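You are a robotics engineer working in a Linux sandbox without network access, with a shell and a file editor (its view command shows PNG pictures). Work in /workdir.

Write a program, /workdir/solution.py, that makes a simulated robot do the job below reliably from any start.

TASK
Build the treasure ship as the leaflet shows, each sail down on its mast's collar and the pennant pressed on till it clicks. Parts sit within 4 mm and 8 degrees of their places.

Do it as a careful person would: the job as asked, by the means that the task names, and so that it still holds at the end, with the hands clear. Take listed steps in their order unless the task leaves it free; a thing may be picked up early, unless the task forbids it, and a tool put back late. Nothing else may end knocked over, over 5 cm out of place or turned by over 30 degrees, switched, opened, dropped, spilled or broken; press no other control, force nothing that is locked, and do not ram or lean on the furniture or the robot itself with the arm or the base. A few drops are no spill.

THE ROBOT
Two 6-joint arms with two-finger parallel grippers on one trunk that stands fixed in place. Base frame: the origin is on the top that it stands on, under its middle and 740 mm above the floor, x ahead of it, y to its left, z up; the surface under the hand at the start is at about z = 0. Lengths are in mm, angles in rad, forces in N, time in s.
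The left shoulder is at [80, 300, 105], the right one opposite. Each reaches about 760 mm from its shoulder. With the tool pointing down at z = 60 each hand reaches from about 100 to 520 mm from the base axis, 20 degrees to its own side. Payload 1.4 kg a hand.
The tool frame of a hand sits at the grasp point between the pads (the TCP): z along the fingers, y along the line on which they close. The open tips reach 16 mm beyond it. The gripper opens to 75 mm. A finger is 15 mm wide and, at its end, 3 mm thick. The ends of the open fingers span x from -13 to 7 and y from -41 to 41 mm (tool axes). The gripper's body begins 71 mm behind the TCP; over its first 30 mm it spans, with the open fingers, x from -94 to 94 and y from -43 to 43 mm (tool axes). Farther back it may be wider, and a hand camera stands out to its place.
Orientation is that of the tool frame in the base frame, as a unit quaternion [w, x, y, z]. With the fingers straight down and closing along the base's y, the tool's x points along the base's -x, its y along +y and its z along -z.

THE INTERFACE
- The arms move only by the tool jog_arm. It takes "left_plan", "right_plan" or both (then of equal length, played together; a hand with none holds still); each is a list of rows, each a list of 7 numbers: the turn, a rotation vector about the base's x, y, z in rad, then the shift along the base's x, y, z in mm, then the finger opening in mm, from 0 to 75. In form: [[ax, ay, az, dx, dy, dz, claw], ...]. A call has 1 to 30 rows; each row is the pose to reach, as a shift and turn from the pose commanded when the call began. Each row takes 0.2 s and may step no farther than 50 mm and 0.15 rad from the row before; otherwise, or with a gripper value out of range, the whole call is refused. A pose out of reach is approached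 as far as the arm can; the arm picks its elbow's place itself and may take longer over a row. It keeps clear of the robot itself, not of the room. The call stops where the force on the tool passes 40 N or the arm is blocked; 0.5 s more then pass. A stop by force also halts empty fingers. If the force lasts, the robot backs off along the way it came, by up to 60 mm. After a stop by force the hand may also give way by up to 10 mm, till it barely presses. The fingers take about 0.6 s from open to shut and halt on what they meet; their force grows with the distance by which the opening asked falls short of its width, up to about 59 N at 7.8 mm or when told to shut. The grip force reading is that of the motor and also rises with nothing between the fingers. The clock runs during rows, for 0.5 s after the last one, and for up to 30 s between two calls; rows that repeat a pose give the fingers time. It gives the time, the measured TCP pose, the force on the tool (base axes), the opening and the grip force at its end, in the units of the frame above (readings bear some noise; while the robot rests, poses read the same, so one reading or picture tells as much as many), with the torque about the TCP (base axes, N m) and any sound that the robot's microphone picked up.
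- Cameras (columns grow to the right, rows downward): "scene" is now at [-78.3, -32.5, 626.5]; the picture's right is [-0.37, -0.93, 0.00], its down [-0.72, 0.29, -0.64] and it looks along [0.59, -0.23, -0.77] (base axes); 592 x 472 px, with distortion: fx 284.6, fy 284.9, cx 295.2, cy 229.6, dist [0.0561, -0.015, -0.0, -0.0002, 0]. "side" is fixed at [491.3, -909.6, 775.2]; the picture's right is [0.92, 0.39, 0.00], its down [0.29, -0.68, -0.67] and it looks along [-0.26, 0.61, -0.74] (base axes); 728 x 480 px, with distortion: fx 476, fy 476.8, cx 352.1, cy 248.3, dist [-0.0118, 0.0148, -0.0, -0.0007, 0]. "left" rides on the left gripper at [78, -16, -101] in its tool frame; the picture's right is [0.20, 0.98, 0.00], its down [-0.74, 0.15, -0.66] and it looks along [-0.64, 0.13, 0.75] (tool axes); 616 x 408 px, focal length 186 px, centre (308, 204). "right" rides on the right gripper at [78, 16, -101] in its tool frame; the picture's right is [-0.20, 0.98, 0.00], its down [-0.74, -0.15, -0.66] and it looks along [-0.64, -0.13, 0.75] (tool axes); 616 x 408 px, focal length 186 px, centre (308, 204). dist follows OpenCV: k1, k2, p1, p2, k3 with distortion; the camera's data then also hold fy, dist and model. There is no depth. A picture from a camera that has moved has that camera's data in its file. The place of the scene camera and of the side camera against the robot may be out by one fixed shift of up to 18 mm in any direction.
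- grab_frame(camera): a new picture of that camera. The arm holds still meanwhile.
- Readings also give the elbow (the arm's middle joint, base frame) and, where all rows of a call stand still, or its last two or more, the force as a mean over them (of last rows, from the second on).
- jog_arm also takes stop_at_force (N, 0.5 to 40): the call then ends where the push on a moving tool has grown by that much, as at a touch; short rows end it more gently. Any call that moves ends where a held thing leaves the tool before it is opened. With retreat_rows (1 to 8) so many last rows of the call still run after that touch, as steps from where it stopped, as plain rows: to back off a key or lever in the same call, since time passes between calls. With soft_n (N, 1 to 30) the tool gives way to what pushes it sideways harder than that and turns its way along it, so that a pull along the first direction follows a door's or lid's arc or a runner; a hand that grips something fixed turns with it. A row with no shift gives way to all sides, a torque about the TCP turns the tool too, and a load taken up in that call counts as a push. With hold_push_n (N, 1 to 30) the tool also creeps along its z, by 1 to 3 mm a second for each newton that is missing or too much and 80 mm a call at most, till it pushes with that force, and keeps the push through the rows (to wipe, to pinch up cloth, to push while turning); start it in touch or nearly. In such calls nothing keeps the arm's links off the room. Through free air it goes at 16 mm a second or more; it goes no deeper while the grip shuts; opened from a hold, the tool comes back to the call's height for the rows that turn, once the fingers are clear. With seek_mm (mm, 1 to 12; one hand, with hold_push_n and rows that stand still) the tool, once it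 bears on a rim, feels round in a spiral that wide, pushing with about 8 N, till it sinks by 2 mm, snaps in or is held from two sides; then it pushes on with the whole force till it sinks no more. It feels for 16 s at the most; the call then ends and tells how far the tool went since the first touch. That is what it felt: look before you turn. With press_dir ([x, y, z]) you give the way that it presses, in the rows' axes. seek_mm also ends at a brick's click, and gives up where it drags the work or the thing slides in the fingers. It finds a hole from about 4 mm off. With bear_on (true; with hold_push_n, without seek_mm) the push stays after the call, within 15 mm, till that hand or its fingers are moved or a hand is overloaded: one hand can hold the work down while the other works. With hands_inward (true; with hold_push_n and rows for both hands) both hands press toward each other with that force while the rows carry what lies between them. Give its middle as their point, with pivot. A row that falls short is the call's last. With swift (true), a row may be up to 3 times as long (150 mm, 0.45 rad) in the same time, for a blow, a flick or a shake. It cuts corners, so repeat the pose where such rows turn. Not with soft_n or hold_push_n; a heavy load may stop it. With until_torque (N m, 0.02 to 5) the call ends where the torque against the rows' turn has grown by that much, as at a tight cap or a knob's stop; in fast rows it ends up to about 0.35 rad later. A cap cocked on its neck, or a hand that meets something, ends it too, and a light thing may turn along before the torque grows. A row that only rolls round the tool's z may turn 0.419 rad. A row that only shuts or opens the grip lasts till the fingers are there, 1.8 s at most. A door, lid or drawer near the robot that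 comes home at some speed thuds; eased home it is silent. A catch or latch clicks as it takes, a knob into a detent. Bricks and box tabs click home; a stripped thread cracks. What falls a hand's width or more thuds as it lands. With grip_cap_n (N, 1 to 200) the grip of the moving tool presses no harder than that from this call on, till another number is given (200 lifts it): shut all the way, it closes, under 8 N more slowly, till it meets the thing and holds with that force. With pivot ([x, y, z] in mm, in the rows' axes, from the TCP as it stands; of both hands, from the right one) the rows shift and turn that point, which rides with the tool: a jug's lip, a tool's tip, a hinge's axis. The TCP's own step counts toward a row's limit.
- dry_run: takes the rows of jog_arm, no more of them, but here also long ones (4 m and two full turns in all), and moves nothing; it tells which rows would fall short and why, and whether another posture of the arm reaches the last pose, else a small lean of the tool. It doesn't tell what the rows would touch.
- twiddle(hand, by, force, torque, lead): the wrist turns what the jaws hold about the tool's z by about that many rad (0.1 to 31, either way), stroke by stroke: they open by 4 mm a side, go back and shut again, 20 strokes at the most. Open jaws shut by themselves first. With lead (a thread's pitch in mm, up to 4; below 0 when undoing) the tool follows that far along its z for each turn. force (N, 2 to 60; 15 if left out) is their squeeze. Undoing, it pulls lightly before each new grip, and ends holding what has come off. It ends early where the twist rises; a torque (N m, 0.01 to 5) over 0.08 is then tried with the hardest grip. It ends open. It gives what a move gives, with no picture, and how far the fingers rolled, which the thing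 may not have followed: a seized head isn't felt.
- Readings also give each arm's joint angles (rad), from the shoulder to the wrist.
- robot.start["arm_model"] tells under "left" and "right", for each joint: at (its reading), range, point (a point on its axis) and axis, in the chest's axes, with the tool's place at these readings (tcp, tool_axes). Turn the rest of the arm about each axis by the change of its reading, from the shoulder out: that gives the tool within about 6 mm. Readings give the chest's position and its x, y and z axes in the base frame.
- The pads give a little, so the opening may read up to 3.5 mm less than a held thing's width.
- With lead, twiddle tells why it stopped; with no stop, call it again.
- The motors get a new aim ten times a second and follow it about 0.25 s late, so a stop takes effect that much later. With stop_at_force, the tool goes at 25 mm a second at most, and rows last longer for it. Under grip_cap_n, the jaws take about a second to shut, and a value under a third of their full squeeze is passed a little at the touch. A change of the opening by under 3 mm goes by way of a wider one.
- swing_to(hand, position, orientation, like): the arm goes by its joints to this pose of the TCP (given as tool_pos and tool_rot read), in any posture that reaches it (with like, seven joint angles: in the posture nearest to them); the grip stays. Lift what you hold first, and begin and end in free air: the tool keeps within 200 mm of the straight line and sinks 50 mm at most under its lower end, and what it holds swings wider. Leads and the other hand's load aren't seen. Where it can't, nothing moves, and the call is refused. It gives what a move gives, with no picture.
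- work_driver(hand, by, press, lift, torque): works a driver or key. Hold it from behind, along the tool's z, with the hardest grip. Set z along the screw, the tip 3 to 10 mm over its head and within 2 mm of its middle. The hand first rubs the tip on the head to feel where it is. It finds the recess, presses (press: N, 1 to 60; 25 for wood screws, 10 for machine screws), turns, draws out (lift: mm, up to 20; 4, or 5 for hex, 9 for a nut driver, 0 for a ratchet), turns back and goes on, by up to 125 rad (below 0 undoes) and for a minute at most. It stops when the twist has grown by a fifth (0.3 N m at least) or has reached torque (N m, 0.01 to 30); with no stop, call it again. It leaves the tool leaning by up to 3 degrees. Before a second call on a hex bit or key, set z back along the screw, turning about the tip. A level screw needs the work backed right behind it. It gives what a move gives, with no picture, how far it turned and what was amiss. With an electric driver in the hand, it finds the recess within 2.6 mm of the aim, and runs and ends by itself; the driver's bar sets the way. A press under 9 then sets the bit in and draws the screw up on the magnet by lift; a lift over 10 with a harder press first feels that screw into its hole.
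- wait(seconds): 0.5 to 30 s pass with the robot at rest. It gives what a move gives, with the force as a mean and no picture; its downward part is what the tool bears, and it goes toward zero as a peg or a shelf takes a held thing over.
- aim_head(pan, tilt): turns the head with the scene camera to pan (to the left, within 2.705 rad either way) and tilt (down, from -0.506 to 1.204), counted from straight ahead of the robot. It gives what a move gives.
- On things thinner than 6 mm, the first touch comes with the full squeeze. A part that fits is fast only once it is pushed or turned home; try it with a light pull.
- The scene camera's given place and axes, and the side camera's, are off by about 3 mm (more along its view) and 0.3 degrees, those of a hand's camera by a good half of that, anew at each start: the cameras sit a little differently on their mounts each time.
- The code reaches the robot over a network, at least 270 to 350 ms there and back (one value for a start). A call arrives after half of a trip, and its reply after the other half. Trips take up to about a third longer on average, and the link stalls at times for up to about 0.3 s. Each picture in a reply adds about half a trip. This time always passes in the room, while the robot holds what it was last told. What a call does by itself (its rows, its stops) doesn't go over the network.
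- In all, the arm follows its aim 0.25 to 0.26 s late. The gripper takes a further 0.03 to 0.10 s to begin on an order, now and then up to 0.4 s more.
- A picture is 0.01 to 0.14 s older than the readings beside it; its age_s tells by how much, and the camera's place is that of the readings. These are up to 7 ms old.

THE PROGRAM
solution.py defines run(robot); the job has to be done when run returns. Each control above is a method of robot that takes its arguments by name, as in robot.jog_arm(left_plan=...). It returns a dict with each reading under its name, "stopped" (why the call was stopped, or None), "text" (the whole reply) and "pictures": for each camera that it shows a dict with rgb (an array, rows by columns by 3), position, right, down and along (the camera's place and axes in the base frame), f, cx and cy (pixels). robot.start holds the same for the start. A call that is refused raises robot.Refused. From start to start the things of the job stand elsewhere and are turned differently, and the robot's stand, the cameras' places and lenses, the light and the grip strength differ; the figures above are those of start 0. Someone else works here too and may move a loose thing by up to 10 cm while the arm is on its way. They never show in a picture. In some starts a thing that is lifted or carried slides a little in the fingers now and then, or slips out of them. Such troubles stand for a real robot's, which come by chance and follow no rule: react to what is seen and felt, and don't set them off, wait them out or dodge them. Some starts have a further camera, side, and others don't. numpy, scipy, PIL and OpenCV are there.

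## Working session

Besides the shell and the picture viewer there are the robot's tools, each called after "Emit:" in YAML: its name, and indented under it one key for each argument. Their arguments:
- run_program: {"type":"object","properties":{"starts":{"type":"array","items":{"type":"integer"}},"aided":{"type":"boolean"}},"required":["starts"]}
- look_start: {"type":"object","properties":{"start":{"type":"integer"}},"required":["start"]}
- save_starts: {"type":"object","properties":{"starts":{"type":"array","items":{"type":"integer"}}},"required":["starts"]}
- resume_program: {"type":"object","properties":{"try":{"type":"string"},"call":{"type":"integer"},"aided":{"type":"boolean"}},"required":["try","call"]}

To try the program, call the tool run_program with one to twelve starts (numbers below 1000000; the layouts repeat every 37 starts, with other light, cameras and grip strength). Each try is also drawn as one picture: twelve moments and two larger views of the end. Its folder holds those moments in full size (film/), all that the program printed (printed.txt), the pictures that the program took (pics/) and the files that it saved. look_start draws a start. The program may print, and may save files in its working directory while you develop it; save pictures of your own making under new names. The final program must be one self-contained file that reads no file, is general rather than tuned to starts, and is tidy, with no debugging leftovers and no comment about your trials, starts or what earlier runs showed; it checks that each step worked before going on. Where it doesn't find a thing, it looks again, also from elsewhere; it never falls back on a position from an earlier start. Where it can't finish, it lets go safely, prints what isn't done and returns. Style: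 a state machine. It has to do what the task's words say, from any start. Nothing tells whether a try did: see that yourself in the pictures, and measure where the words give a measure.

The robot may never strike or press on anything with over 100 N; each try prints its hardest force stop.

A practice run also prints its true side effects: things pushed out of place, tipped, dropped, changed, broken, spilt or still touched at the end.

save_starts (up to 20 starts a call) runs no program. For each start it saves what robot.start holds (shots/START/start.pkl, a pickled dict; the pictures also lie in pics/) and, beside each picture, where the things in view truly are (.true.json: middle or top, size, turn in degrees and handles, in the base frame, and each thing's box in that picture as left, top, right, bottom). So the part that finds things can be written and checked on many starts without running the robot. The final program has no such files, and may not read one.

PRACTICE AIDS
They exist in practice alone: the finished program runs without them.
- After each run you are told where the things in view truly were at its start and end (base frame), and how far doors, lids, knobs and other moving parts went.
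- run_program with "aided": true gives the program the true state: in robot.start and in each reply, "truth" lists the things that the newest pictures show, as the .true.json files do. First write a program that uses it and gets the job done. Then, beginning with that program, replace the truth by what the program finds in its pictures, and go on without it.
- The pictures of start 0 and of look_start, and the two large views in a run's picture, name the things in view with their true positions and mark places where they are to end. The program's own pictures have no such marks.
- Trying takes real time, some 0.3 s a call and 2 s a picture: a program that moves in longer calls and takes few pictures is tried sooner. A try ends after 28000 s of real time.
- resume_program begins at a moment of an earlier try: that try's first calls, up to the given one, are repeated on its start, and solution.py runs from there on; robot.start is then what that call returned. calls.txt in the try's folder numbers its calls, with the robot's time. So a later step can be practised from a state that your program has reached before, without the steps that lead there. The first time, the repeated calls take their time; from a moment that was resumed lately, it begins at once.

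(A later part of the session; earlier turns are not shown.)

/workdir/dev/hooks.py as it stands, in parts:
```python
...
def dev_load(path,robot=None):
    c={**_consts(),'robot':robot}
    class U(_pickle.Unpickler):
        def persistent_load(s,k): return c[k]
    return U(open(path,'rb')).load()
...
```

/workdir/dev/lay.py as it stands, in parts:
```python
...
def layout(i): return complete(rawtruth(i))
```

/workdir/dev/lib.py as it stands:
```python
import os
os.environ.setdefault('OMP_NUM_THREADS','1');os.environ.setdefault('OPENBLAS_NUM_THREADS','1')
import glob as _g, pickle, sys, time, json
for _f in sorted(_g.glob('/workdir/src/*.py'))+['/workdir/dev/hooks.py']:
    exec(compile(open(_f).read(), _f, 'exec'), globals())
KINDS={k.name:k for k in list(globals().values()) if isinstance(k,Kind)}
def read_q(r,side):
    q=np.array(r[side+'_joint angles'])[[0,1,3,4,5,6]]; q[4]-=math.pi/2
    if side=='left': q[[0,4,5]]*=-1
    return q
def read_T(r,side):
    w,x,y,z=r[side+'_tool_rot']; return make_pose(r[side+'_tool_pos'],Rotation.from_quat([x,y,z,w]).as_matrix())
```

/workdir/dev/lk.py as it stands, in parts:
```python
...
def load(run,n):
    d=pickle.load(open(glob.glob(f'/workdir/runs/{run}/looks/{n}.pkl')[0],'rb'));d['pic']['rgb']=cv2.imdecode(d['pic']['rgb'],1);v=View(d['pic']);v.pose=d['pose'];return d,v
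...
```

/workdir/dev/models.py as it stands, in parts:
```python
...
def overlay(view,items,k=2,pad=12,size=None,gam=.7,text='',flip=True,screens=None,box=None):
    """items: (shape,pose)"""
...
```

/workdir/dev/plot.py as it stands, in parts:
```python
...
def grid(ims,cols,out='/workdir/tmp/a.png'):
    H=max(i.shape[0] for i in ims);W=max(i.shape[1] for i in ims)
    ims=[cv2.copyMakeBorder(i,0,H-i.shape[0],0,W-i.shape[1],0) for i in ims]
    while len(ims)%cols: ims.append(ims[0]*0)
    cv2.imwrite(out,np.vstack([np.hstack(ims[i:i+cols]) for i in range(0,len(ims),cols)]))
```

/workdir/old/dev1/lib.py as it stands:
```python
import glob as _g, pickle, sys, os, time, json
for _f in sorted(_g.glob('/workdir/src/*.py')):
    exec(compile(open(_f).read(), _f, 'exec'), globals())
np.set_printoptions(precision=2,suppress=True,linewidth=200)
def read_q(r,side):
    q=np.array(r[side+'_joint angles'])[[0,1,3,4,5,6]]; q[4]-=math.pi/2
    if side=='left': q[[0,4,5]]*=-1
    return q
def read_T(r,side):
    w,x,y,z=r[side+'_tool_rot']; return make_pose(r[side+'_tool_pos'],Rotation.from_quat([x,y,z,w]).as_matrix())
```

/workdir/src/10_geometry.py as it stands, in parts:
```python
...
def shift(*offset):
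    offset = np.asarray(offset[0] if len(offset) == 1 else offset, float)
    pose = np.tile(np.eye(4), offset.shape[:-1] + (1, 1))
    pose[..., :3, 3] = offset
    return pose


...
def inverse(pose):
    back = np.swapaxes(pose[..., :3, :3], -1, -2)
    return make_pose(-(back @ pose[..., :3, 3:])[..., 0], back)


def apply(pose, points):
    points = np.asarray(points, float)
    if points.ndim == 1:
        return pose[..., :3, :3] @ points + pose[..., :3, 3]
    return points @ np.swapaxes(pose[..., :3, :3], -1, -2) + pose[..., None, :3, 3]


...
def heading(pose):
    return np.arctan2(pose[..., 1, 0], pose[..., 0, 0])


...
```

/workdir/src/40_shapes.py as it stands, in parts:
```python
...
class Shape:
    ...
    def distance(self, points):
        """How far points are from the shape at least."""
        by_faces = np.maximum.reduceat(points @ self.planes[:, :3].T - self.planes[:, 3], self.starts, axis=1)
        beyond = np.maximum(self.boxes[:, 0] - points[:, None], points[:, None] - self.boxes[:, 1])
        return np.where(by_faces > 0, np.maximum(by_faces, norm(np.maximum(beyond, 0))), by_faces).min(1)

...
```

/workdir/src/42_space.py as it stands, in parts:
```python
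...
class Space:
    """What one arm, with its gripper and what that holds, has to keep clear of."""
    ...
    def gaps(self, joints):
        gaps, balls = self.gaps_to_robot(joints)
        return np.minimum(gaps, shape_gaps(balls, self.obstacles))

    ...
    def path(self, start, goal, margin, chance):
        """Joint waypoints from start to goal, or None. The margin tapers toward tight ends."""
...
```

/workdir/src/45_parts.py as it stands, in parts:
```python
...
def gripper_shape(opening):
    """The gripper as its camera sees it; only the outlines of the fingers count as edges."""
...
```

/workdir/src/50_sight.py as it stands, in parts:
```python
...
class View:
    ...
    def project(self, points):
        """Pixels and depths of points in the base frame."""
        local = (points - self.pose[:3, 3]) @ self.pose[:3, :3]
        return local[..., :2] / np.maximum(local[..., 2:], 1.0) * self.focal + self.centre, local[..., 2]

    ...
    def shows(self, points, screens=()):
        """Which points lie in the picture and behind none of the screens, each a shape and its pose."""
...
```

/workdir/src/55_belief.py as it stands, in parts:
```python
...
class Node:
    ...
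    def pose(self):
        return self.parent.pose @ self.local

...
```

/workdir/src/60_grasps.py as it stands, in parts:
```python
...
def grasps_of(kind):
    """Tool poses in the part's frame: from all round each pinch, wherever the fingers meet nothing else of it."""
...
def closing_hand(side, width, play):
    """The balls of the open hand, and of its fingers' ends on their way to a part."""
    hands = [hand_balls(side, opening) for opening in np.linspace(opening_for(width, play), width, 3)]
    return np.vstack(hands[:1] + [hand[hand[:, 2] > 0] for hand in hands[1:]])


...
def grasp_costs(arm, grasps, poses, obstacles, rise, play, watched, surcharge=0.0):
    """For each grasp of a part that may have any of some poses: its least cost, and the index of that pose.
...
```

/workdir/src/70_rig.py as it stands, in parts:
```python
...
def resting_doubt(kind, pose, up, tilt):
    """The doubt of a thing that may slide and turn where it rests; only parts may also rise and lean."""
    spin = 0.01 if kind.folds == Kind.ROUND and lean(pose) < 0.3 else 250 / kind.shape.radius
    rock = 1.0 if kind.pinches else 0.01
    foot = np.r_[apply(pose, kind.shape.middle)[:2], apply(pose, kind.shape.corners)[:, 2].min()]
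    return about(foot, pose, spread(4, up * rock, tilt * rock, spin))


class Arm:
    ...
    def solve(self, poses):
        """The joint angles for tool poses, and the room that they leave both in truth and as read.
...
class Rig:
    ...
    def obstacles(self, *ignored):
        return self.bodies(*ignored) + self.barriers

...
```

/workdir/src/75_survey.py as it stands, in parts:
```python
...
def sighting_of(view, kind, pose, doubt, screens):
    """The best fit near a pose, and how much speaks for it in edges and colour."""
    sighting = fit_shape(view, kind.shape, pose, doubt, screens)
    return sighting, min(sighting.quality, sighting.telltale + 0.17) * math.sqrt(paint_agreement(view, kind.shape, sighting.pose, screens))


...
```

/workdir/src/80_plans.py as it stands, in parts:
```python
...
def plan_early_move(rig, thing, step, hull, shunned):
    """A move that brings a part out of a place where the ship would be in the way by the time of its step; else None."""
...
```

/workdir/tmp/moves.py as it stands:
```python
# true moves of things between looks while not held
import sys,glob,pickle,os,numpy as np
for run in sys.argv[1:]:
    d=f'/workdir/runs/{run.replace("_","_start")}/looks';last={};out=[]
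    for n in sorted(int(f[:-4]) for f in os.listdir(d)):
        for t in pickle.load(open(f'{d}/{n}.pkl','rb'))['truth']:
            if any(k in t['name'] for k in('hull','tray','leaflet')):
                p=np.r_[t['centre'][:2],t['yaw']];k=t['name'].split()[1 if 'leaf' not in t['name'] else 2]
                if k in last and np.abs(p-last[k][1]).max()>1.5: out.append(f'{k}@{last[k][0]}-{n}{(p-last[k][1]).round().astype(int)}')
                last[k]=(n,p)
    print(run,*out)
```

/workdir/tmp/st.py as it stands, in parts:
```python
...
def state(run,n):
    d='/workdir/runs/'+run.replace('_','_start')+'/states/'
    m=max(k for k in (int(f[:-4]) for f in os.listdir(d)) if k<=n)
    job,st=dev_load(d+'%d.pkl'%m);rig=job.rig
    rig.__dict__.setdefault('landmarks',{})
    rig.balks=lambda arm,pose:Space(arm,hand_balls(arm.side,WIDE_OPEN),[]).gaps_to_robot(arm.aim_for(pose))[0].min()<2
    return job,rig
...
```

```bash
cd /workdir/tmp; python moves.py 019_39 | cut -c1-600; cat > p3.py <<'E'
import sys; sys.path.insert(0,'/workdir/dev')
from lay import *
out=[]
for i in range(37):
    L=layout(i);h=[p for k,p in L if k is HULL][0]
    pts=apply(h@shift(STEPS[5].seat),RUDDER.shape.points);pts=pts[pts[:,2]<14]
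    d=min((k.shape.distance(apply(inverse(p),pts)).min(),k.name) for k,p in L if k not in (HULL,LEAFLET))
    out.append('%d:%.0f%s'%(i,d[0],d[1][:4]))
print(*out)
E
python p3.py; cd ..;  W=170 ./lg 019_47 385 425 | grep -v sag | sed 's/| cargo [0-9.]* //; s/| rig [0-9.]* //' | head -48
```

```text
019_39 rigging@38-40[-31  15   2] rigging@40-42[-159  -12    8] rigging@42-44[-35   6   3] rigging@155-160[-5 -3 -1] rigging@178-180[8 5 0] rigging@188-190[16 -8  1] rigging@195-197[-15  -5   1] rigging@206-208[1 3 0] rigging@208-210[16  9  0] rigging@218-220[8 3 0] rigging@220-222[2 0 1] rigging@224-229[-2  7  2] rigging@246-248[ -9 -14   0] rigging@252-258[ -5 -11   1]
0:23carg 1:14barr 2:-2carg 3:9rigg 4:32carg 5:36carg 6:15rigg 7:22carg 8:17carg 9:37carg 10:18rigg 11:33carg 12:167carg 13:31carg 14:14carg 15:45smal 16:57rigg 17:37rigg 18:72rigg 19:23carg 20:37smal 21:47carg 22:25cabi 23:127carg 24:79smal 25:30rigg 26:112cabi 27:82barr 28:28barr 29:93rigg 30:79barr 31:44carg 32:20cabi 33:161roof 34:92carg 35:115penn 36:33carg
385/1395 look l | short mast 0.69 e1.0,-2.4,-0.1 y0 t1/0 z8
387/1398 look l | short mast 0.68 e1.5,-1.7,0.3 y0 t1/0 z48
387/1398 in hand [ 1.7 0.2 -0.7 -0.1 -0. 0.1] 6.6
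387/1398 STATE fit aft mast
389/1401 look l | hull 0.77 e2.1,-2.6,0.0 y-0 t0/0 z0 | short mast 0.68 e1.7,-2.0,0.2 y0 t1/2 z53
391/1405 look l | hull 0.80 e2.0,-2.6,0.0 y-0 t0/0 z0 | short mast 0.71 e1.8,-1.7,0.3 y0 t0/0 z54
391/1405 poise 37.0 [ 0.5 -1.3 38.3] [-0.1 -0.2 0.1]
393/1408 look l | hull 0.79 e2.0,-2.6,0.0 y-0 t0/0 z0 | short mast 0.72 e1.7,-2.5,0.3 y0 t0/1 z43
393/1408 poise 29.5 [ 1.2 0. 27.3] [-0.1 -0. -0. ]
395/1412 look l | hull 0.78 e2.0,-2.6,0.0 y-0 t0/0 z0 | short mast 0.71 e1.0,-1.8,-0.2 y0 t0/1 z46
395/1412 poise 29.5 [-0.5 0.9 29.8] [-0. 0. 0.2]
397/1416 look l | hull 0.78 e2.0,-2.6,0.0 y-0 t0/0 z0 | short mast 0.72 e1.0,-2.0,-0.1 y0 t0/1 z47
397/1416 poise 29.5 [ 0.6 -0.2 30.9] [ 0. -0. 0.2]
398/1419 lower 17 [ 0.1 -1.1 22.4 -0.5 -0.3 -0.2]
398/1419 BLOCKED 22.36 24
401/1424 look l | hull 0.78 e2.0,-2.6,0.0 y-0 t0/0 z0 | short mast 0.70 e1.7,-1.8,0.0 y0 t0/1 z46
403/1429 look l | hull 0.78 e2.0,-2.6,0.0 y-0 t0/0 z0 | short mast 0.70 e1.5,-1.7,0.5 y0 t1/1 z46
404/1429 look r | hull 0.79 e2.1,-2.6,0.0 y-0 t0/0 z0 | short mast 0.82 e2.5,-2.5,0.5 y0 t1/1 z46
404/1429 ACROSS [ 0. -0.2 -0.6 0.2 0.9 -0.2]
405/1434 poise 29.5 [-0.1 -0.6 30.5] [ 0.2 0.8 -0.2]
406/1437 lower 17 [ 0.3 -1.7 22.9 -0.5 -0.1 -0.1]
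406/1437 BLOCKED 22.89 24
409/1442 look l | hull 0.78 e2.1,-2.6,0.0 y-0 t0/0 z0 | short mast 0.71 e2.0,-2.0,0.5 y0 t0/1 z44
409/1442 poise 29.5 [ 0.2 -0.5 28.5] [ 0. 0. -0.1]
410/1445 lower 17 [ 1.7 -2.9 23.7 -1. -0.7 0.1]
410/1445 BLOCKED 23.74 24
413/1450 look l | hull 0.77 e2.0,-2.6,0.0 y-0 t0/0 z0 | short mast 0.73 e2.0,-2.5,0.1 y0 t0/1 z44
413/1450 poise 29.5 [-0.5 1.7 28.1] [0.3 0.2 0.1]
415/1454 look l | hull 0.77 e2.1,-2.6,0.0 y-0 t0/0 z0 | short mast 0.73 e2.0,-2.9,0.5 y0 t0/1 z44
415/1454 poise 29.5 [-0.4 1. 28.5] [0.1 0. 0.1]
417/1457 look l | hull 0.76 e2.1,-2.5,0.0 y-0 t0/0 z0 | short mast 0.73 e2.1,-2.6,0.4 y0 t0/1 z45
417/1457 poise 29.5 [-0.2 -0.1 29.4] [-0.1 -0.1 0.2]
418/1461 lower 17 [ 2.3 -2.1 22.9 -0.7 -0.7 0. ]
418/1461 BLOCKED 22.92 24
421/1466 look l | hull 0.78 e2.1,-2.4,0.0 y-0 t0/0 z0 | short mast 0.72 e2.2,-2.0,0.4 y0 t0/1 z45
421/1466 poise 29.5 [-0.4 0.4 29.4] [ 0. 0.1 -0.2]
422/1469 lower 17 [ 3.7 -3.2 24.1 -0.8 -0.8 0.1]
422/1469 BLOCKED 24.09 24
425/1474 look l | hull 0.76 e2.1,-2.5,0.0 y-0 t0/0 z0 | short mast 0.70 e1.9,-2.3,0.7 y0 t0/1 z46
425/1474 poise 29.5 [ 0.3 -0.8 30.7] [-0.2 -0.1 0.2]
```

```bash
cd /workdir; cat runs/019_start{41,45,46,47,55,65,66,68,71,72,73}/log.txt | grep -oE "\| (hull|rigging tray|cargo tray) [0-9.-]+" | awk '{k=$2; b=int($NF*20)/20; if(b<0.55) c[k" "b]++; n[k]++} END{for(i in c) print i,c[i]; for(k in n) print k,n[k]}' | sort | tr '\n' ';'; cd tmp; cat > p4.py <<'E'
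from st import *
np.set_printoptions(precision=2)
job,rig=state('019_66',569)
th=[t for t in rig.things if t.kind is SMALL_SAIL and t not in job.fitted.values()][0]
g=grasps_of(th.kind);arm=rig.arms['right']
print([(t.kind.name,t.pose[:3,3].round(),round(heading(t.pose)/DEG)) for t in rig.things if not t.kind.pinches],rig.table)
tools=th.pose@g.poses;j,room=arm.solve(tools)
for i in np.argsort(-room)[:26]:
    st=np.array([tools[i],tools[i]@shift(0,0,-25),tools[i]@shift(0,0,-50),shift(0,0,35)@tools[i]]);jj,rr=arm.solve(st)
    sp=Space(arm,closing_hand('right',g.widths[i],9),rig.obstacles(th))
    print(i,g.widths[i],g.poses[i][:3,3].round(),'z',tools[i][:3,2],'q',j[i],'room',rr,'gap',sp.gap(jj).round())
E
python p4.py
```

```text
cargo 0.3 1;cargo 743;hull 0.45 4;hull 0.5 7;hull 1190;rigging 0.4 2;rigging 0.45 2;rigging 0.5 9;rigging 863;[('leaflet', array([ 611., -166.,   -0.]), -87), ('cargo tray', array([333., 143.,  -0.]), -105), ('hull', array([ 289., -263.,   -0.]), 178), ('rigging tray', array([ 326., -490.,    0.]), -90)] [[ -20. -836.]
 [ 756.  444.]]
155 3.0 [-25.   9.  56.] z [ 0.71 -0.06 -0.71] q [-0.15  0.87  1.02  0.47 -0.04 -0.1 ] room [0.45 0.44 0.43 0.33] gap [-29. -18. -15. -15.]
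182 3.0 [-20.   9.  56.] z [ 0.71 -0.06 -0.71] q [-0.15  0.84  1.06  0.45 -0.04 -0.1 ] room [0.44 0.44 0.43 0.38] gap [-29. -16. -13. -15.]
77 3.0 [-16.   9.  73.] z [ 0.71 -0.06 -0.71] q [-0.15  0.82  1.04  0.5  -0.04 -0.1 ] room [0.44 0.44 0.43 0.35] gap [-17. -17. -12. -17.]
49 3.0 [-19.   9.  61.] z [ 0.71 -0.06 -0.71] q [-0.15  0.83  1.06  0.46 -0.04 -0.1 ] room [0.44 0.44 0.43 0.38] gap [-25. -19. -12. -19.]
62 3.0 [-15.   9.  67.] z [ 0.71 -0.06 -0.71] q [-0.15  0.81  1.08  0.47 -0.04 -0.1 ] room [0.44 0.44 0.43 0.39] gap [-19. -18. -14. -18.]
89 3.0 [-10.   9.  66.] z [ 0.71 -0.06 -0.71] q [-0.15  0.79  1.12  0.45 -0.04 -0.1 ] room [0.44 0.43 0.43 0.44] gap [-15. -16. -10. -16.]
398 18.45 [ 4.  1. 51.] z [ 0.71 -0.06 -0.71] q [-0.14  0.73  1.28  0.34 -0.03 -0.09] room [0.43 0.43 0.43 0.43] gap [-19. -18. -11. -18.]
425 18.45 [ 7.  1. 63.] z [ 0.71 -0.06 -0.71] q [-0.14  0.71  1.27  0.38 -0.03 -0.09] room [0.43 0.43 0.43 0.43] gap [-17. -14.  -7. -16.]
411 18.45 [ 8.  1. 57.] z [ 0.71 -0.06 -0.71] q [-0.14  0.71  1.29  0.35 -0.03 -0.09] room [0.43 0.43 0.43 0.43] gap [-18. -12.  -8. -18.]
439 18.45 [13.  1. 57.] z [ 0.71 -0.06 -0.71] q [-0.14  0.69  1.33  0.34 -0.03 -0.09] room [0.43 0.43 0.43 0.43] gap [-19. -12.  -8. -14.]
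168 3.0 [-26.   9.  62.] z [ 0.71 -0.06 -0.71] q [-0.15  0.87  0.98  0.5  -0.04 -0.1 ] room [0.43 0.44 0.44 0.28] gap [-29. -18. -13. -14.]
48 3.0 [-19.   9.  59.] z [ 0.86 -0.06 -0.5 ] q [-0.16  0.68  1.51 -0.09 -0.07 -0.09] room [0.43 0.43 0.43 0.43] gap [-11.  -8. -10. -16.]
61 3.0 [-13.   9.  64.] z [ 0.86 -0.06 -0.5 ] q [-0.16  0.65  1.53 -0.09 -0.07 -0.09] room [0.43 0.43 0.43 0.43] gap [-15. -13.  -4.  -9.]
76 3.0 [-13.   9.  71.] z [ 0.86 -0.06 -0.5 ] q [-0.16  0.64  1.52 -0.07 -0.07 -0.09] room [0.43 0.43 0.43 0.43] gap [-15. -13.  -7.  -9.]
397 18.45 [ 4.  1. 50.] z [ 0.86 -0.06 -0.5 ] q [-0.15  0.61  1.67 -0.19 -0.06 -0.08] room [0.43 0.43 0.43 0.43] gap [-19. -10.  -7. -12.]
75 3.0 [-11.   9.  68.] z [ 0.96 -0.06 -0.26] q [-0.17  0.62  1.81 -0.6  -0.1  -0.07] room [0.43 0.43 0.43 0.43] gap [-17. -14.  -8. -12.]
410 18.45 [ 9.  1. 55.] z [ 0.86 -0.06 -0.5 ] q [-0.15  0.58  1.69 -0.18 -0.06 -0.08] room [0.43 0.43 0.43 0.43] gap [-12.  -8.  -3. -11.]
424 18.45 [10.  1. 61.] z [ 0.86 -0.06 -0.5 ] q [-0.15  0.57  1.68 -0.16 -0.06 -0.08] room [0.43 0.43 0.43 0.43] gap [ -9. -11.  -6.  -7.]
438 18.45 [14.  1. 53.] z [ 0.86 -0.06 -0.5 ] q [-0.15  0.57  1.72 -0.19 -0.06 -0.08] room [0.43 0.43 0.43 0.43] gap [ -9. -11.  -6.  -7.]
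396 18.45 [ 4.  1. 49.] z [ 0.96 -0.06 -0.26] q [-0.15  0.62  1.91 -0.7  -0.09 -0.07] room [0.43 0.43 0.43 0.43] gap [-26. -19. -14. -13.]
409 18.45 [10.  1. 52.] z [ 0.96 -0.06 -0.26] q [-0.16  0.59  1.94 -0.7  -0.09 -0.07] room [0.43 0.43 0.43 0.43] gap [-22. -16. -15. -12.]
437 18.45 [14.  1. 49.] z [ 0.96 -0.06 -0.26] q [-0.16  0.59  1.97 -0.72 -0.09 -0.07] room [0.43 0.43 0.42 0.43] gap [-25. -19. -15. -10.]
423 18.45 [12.  1. 58.] z [ 0.96 -0.06 -0.26] q [-0.16  0.57  1.95 -0.69 -0.09 -0.07] room [0.43 0.43 0.42 0.43] gap [-17. -11. -14. -11.]
74 3.0 [-10.   9.  64.] z [ 1.   -0.05  0.  ] q [-0.18  0.73  1.96 -1.12 -0.13 -0.04] room [0.41 0.35 0.29 0.43] gap [-42. -42. -42. -13.]
395 18.45 [ 3.  1. 48.] z [ 1.   -0.05  0.  ] q [-0.16  0.75  2.02 -1.2  -0.11 -0.04] room [0.33 0.26 0.19 0.43] gap [-59. -59. -59. -24.]
422 18.45 [13.  1. 55.] z [ 1.   -0.05  0.  ] q [-0.17  0.7   2.07 -1.21 -0.12 -0.04] room [0.32 0.26 0.19 0.43] gap [-52. -52. -52. -17.]
```

```bash
cd /workdir/tmp; cat > p4.py <<'E'
from st import *
np.set_printoptions(precision=2)
job,rig=state('019_66',569)
th=[t for t in rig.things if t.kind is SMALL_SAIL and t not in job.fitted.values()][0]
g=grasps_of(th.kind);arm=rig.arms['right']
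tools=th.pose@g.poses
for i in (438,424,410,425,76):
    st=np.array([tools[i],tools[i]@shift(0,0,-25),tools[i]@shift(0,0,-50),shift(0,0,35)@tools[i]]);jj,rr=arm.solve(st)
    for t in rig.things:
        if t is not th:
            sp=Space(arm,closing_hand('right',g.widths[i],9),[(t.shape,t.pose)]);G=sp.gaps(jj)
            if G.min()<5: print(i,t.kind.name,G.min(1).round(),G.argmin(1),len(sp.hand))
for n in (156,443,468,499,524,569):
    job,rig=state('019_66',n)
    th=[t for t in rig.things if t.kind is SMALL_SAIL and t.pose[0,3]>600][0]
    print(n,np.isfinite(grasp_costs(rig.arms['right'],g,th.pose[None],rig.obstacles(th),LIFT,9,th.middle)[0]).sum(), plan_early_move(rig,th,STEPS[10],job.hull,[]) is not None)
E
python p4.py
```

```text
438 leaflet [ -9. -11.  -6.  -7.] [64 22 17 26] 125
424 leaflet [ -9. -11.  -6.  -7.] [64 22 17 26] 125
410 leaflet [-12.  -8.  -3. -11.] [64 25 17 26] 125
425 leaflet [-17. -14.  -7. -16.] [69 27 19 64] 125
76 leaflet [-15. -13.  -7.  -9.] [72 26 21 30] 125
156 0 False
443 0 False
468 0 False
499 0 False
524 0 False
569 0 False
```

```bash
cd /workdir/dev; python - <<'E'
from lk import *
for n in (12,14,17,60,62):
    try: d,v=load('019_start66',n)
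    except IndexError: continue
    print(n,[(t['name'],t['centre'],t['yaw']) for t in d['truth'] if 'leaf' in t['name'] or 'small' in t['name']])
ims=[]
for n in (60,62):
    d,v=load('019_start66',n);it=[(KINDS[k].shape,p) for k,p in d['all'] if k in('leaflet','small sail')]
    ims.append(overlay(v,it,text=str(n),screens=[],flip=True,k=1.2,pad=0,box=[(0,0),v.size]))
grid(ims,2)
E
cd ../tmp; for s in 1 2 3; do SEED=$s python feas2.py 29 21 30; done 2>&1 | cut -c1-150
```

```text
12 [('small sail', [134.0, -460.0, 37.0], -146.0), ('small sail', [460.0, -621.0, 37.0], 64.0)]
14 [('small sail', [134.0, -460.0, 37.0], -146.0), ('small sail', [460.0, -621.0, 37.0], 64.0)]
60 [('small sail', [134.0, -460.0, 37.0], -146.0), ('small sail', [460.0, -621.0, 37.0], 64.0), ('treasure ship leaflet', [608.0, -161.0, 133.0], -87.0)]
62 [('small sail', [134.0, -460.0, 37.0], -146.0), ('small sail', [460.0, -621.0, 37.0], 64.0), ('treasure ship leaflet', [608.0, -161.0, 133.0], -87.0)]
29 r4 r4 r5 r4 r5 l11_r r4 r5 r4 r13(-40r) r13l(100l) r13r(0) r6 57s
21 r4 l5 r5 l4 l5 l6 r4 r5 r4 r15(20l) r15(80r) l5(20l) r14l 65s
30 r4 r4 l7 r4 r6 l5 r4 r5 r4 r5(40r) r16(-20l) r4(20r) r7 62s
29 r4 r4 r13 r4 r5 r9 r4 r5 r4 r8(-120r) r22l(100l) r13r(0) r6 67s
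21 r4 l5 r5 l4 l5 l5 r4 r5 r4 r15(20l) r11(100r) l5(20l) r14l 69s
30 r4 r4 l7 r4 r7 l4 r4 r5 r4 r5(40r) r16(-20l) r4(20r) r6 51s
29 r4 r4 r5 r4 r5 r9 r4 r5 r4 r7(-120r) r22l(100l) r13r(0) r6 55s
21 r4 l5 r5 l4 l5 l6 r4 r5 r3 r15(20l) r11(100r) l5(20l) r14l 64s
30 r4 r4 l7 r4 r5 l4 r4 r5 r4 r5(40r) r16(0) r4(20r) r6 47s
```

View /workdir/tmp/a.png

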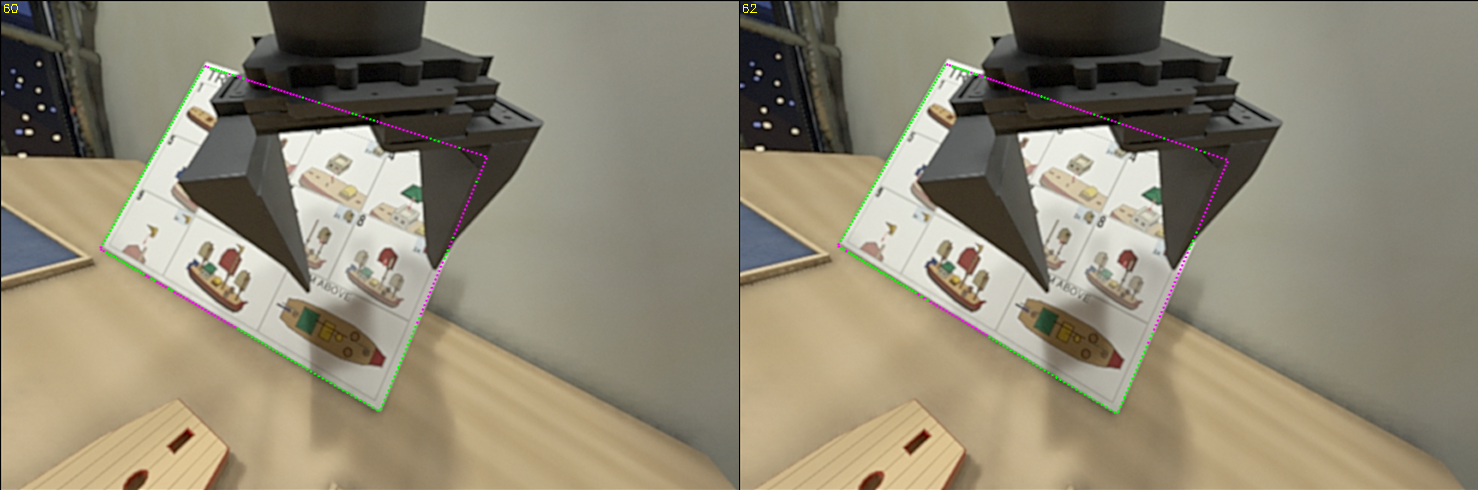

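```bash
cd /workdir/dev; grep "small sail" ../runs/019_start66/suspects.txt | awk '$1>=50' | tail -12; python - <<'E'
from lk import *
job,_=dev_load('/workdir/runs/019_start66/states/156.pkl');rig=job.rig
th=[t for t in rig.things if t.kind is SMALL_SAIL and t.pose[0,3]>600][0]
d,v=load('019_start66',62);scr=[(KINDS[k].shape,p) for k,p in d['all']]+[(gripper_shape(74),d['tool'])]
si,sc=sighting_of(v,SMALL_SAIL,th.pose,resting_doubt(SMALL_SAIL,th.pose,1,3),scr);print(si[2:],sc,v.shows(apply(th.pose,th.shape.skin[::4]),scr).mean())
grid([overlay(v,[(th.shape,si.pose)],screens=scr,flip=True,size=500,pad=30),overlay(v,[],screens=scr,flip=True,size=500,pad=30,box=v.project(apply(th.pose,th.shape.corners))[0])],2)
E
```

```text
53 again small sail |0.57 0.78| [ 463. -628.   37.] e3.0,-7.1,0.0 y1 t0/0 z0
53 spot small sail |0.48 0.00| [ 418. -628.   37.] e-42.1,-7.0,0.0 y-64 t0/0 z0
55 again small sail |0.56 0.47| [ 133. -454.   37.] e-1.0,6.0,0.0 y-1 t0/0 z0
55 again small sail |0.56 0.47| [ 136. -463.   37.] e2.0,-3.0,0.0 y-1 t0/0 z0
55 spot small sail |0.47 0.00| [ 136. -463.   37.] e2.0,-3.0,0.0 y-1 t0/0 z0
55 spot small sail |0.47 0.00| [ 139. -463.   37.] e5.0,-3.0,0.0 y-18 t0/0 z0
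57 again small sail |0.56 0.47| [ 136. -463.   37.] e2.0,-3.0,0.0 y-1 t0/0 z0
57 spot small sail |0.47 0.00| [ 136. -463.   37.] e2.0,-3.0,0.0 y-1 t0/0 z0
57 spot small sail |0.47 0.00| [ 136. -466.   37.] e2.0,-5.9,0.0 y15 t0/0 z0
60 spot small sail |0.40 0.00| [ 658. -403.   37.] e198.0,218.0,0.0 y-64 t0/0 z0
60 spot small sail |0.88 0.00| [ 661. -385.   37.] e201.0,236.0,0.0 y116 t0/0 z0
62 again small sail |0.88 0.86| [ 661. -385.   37.] e201.0,236.0,0.0 y116 t0/0 z0
(0.0, 0.0, 0) 0.0 0.0
```

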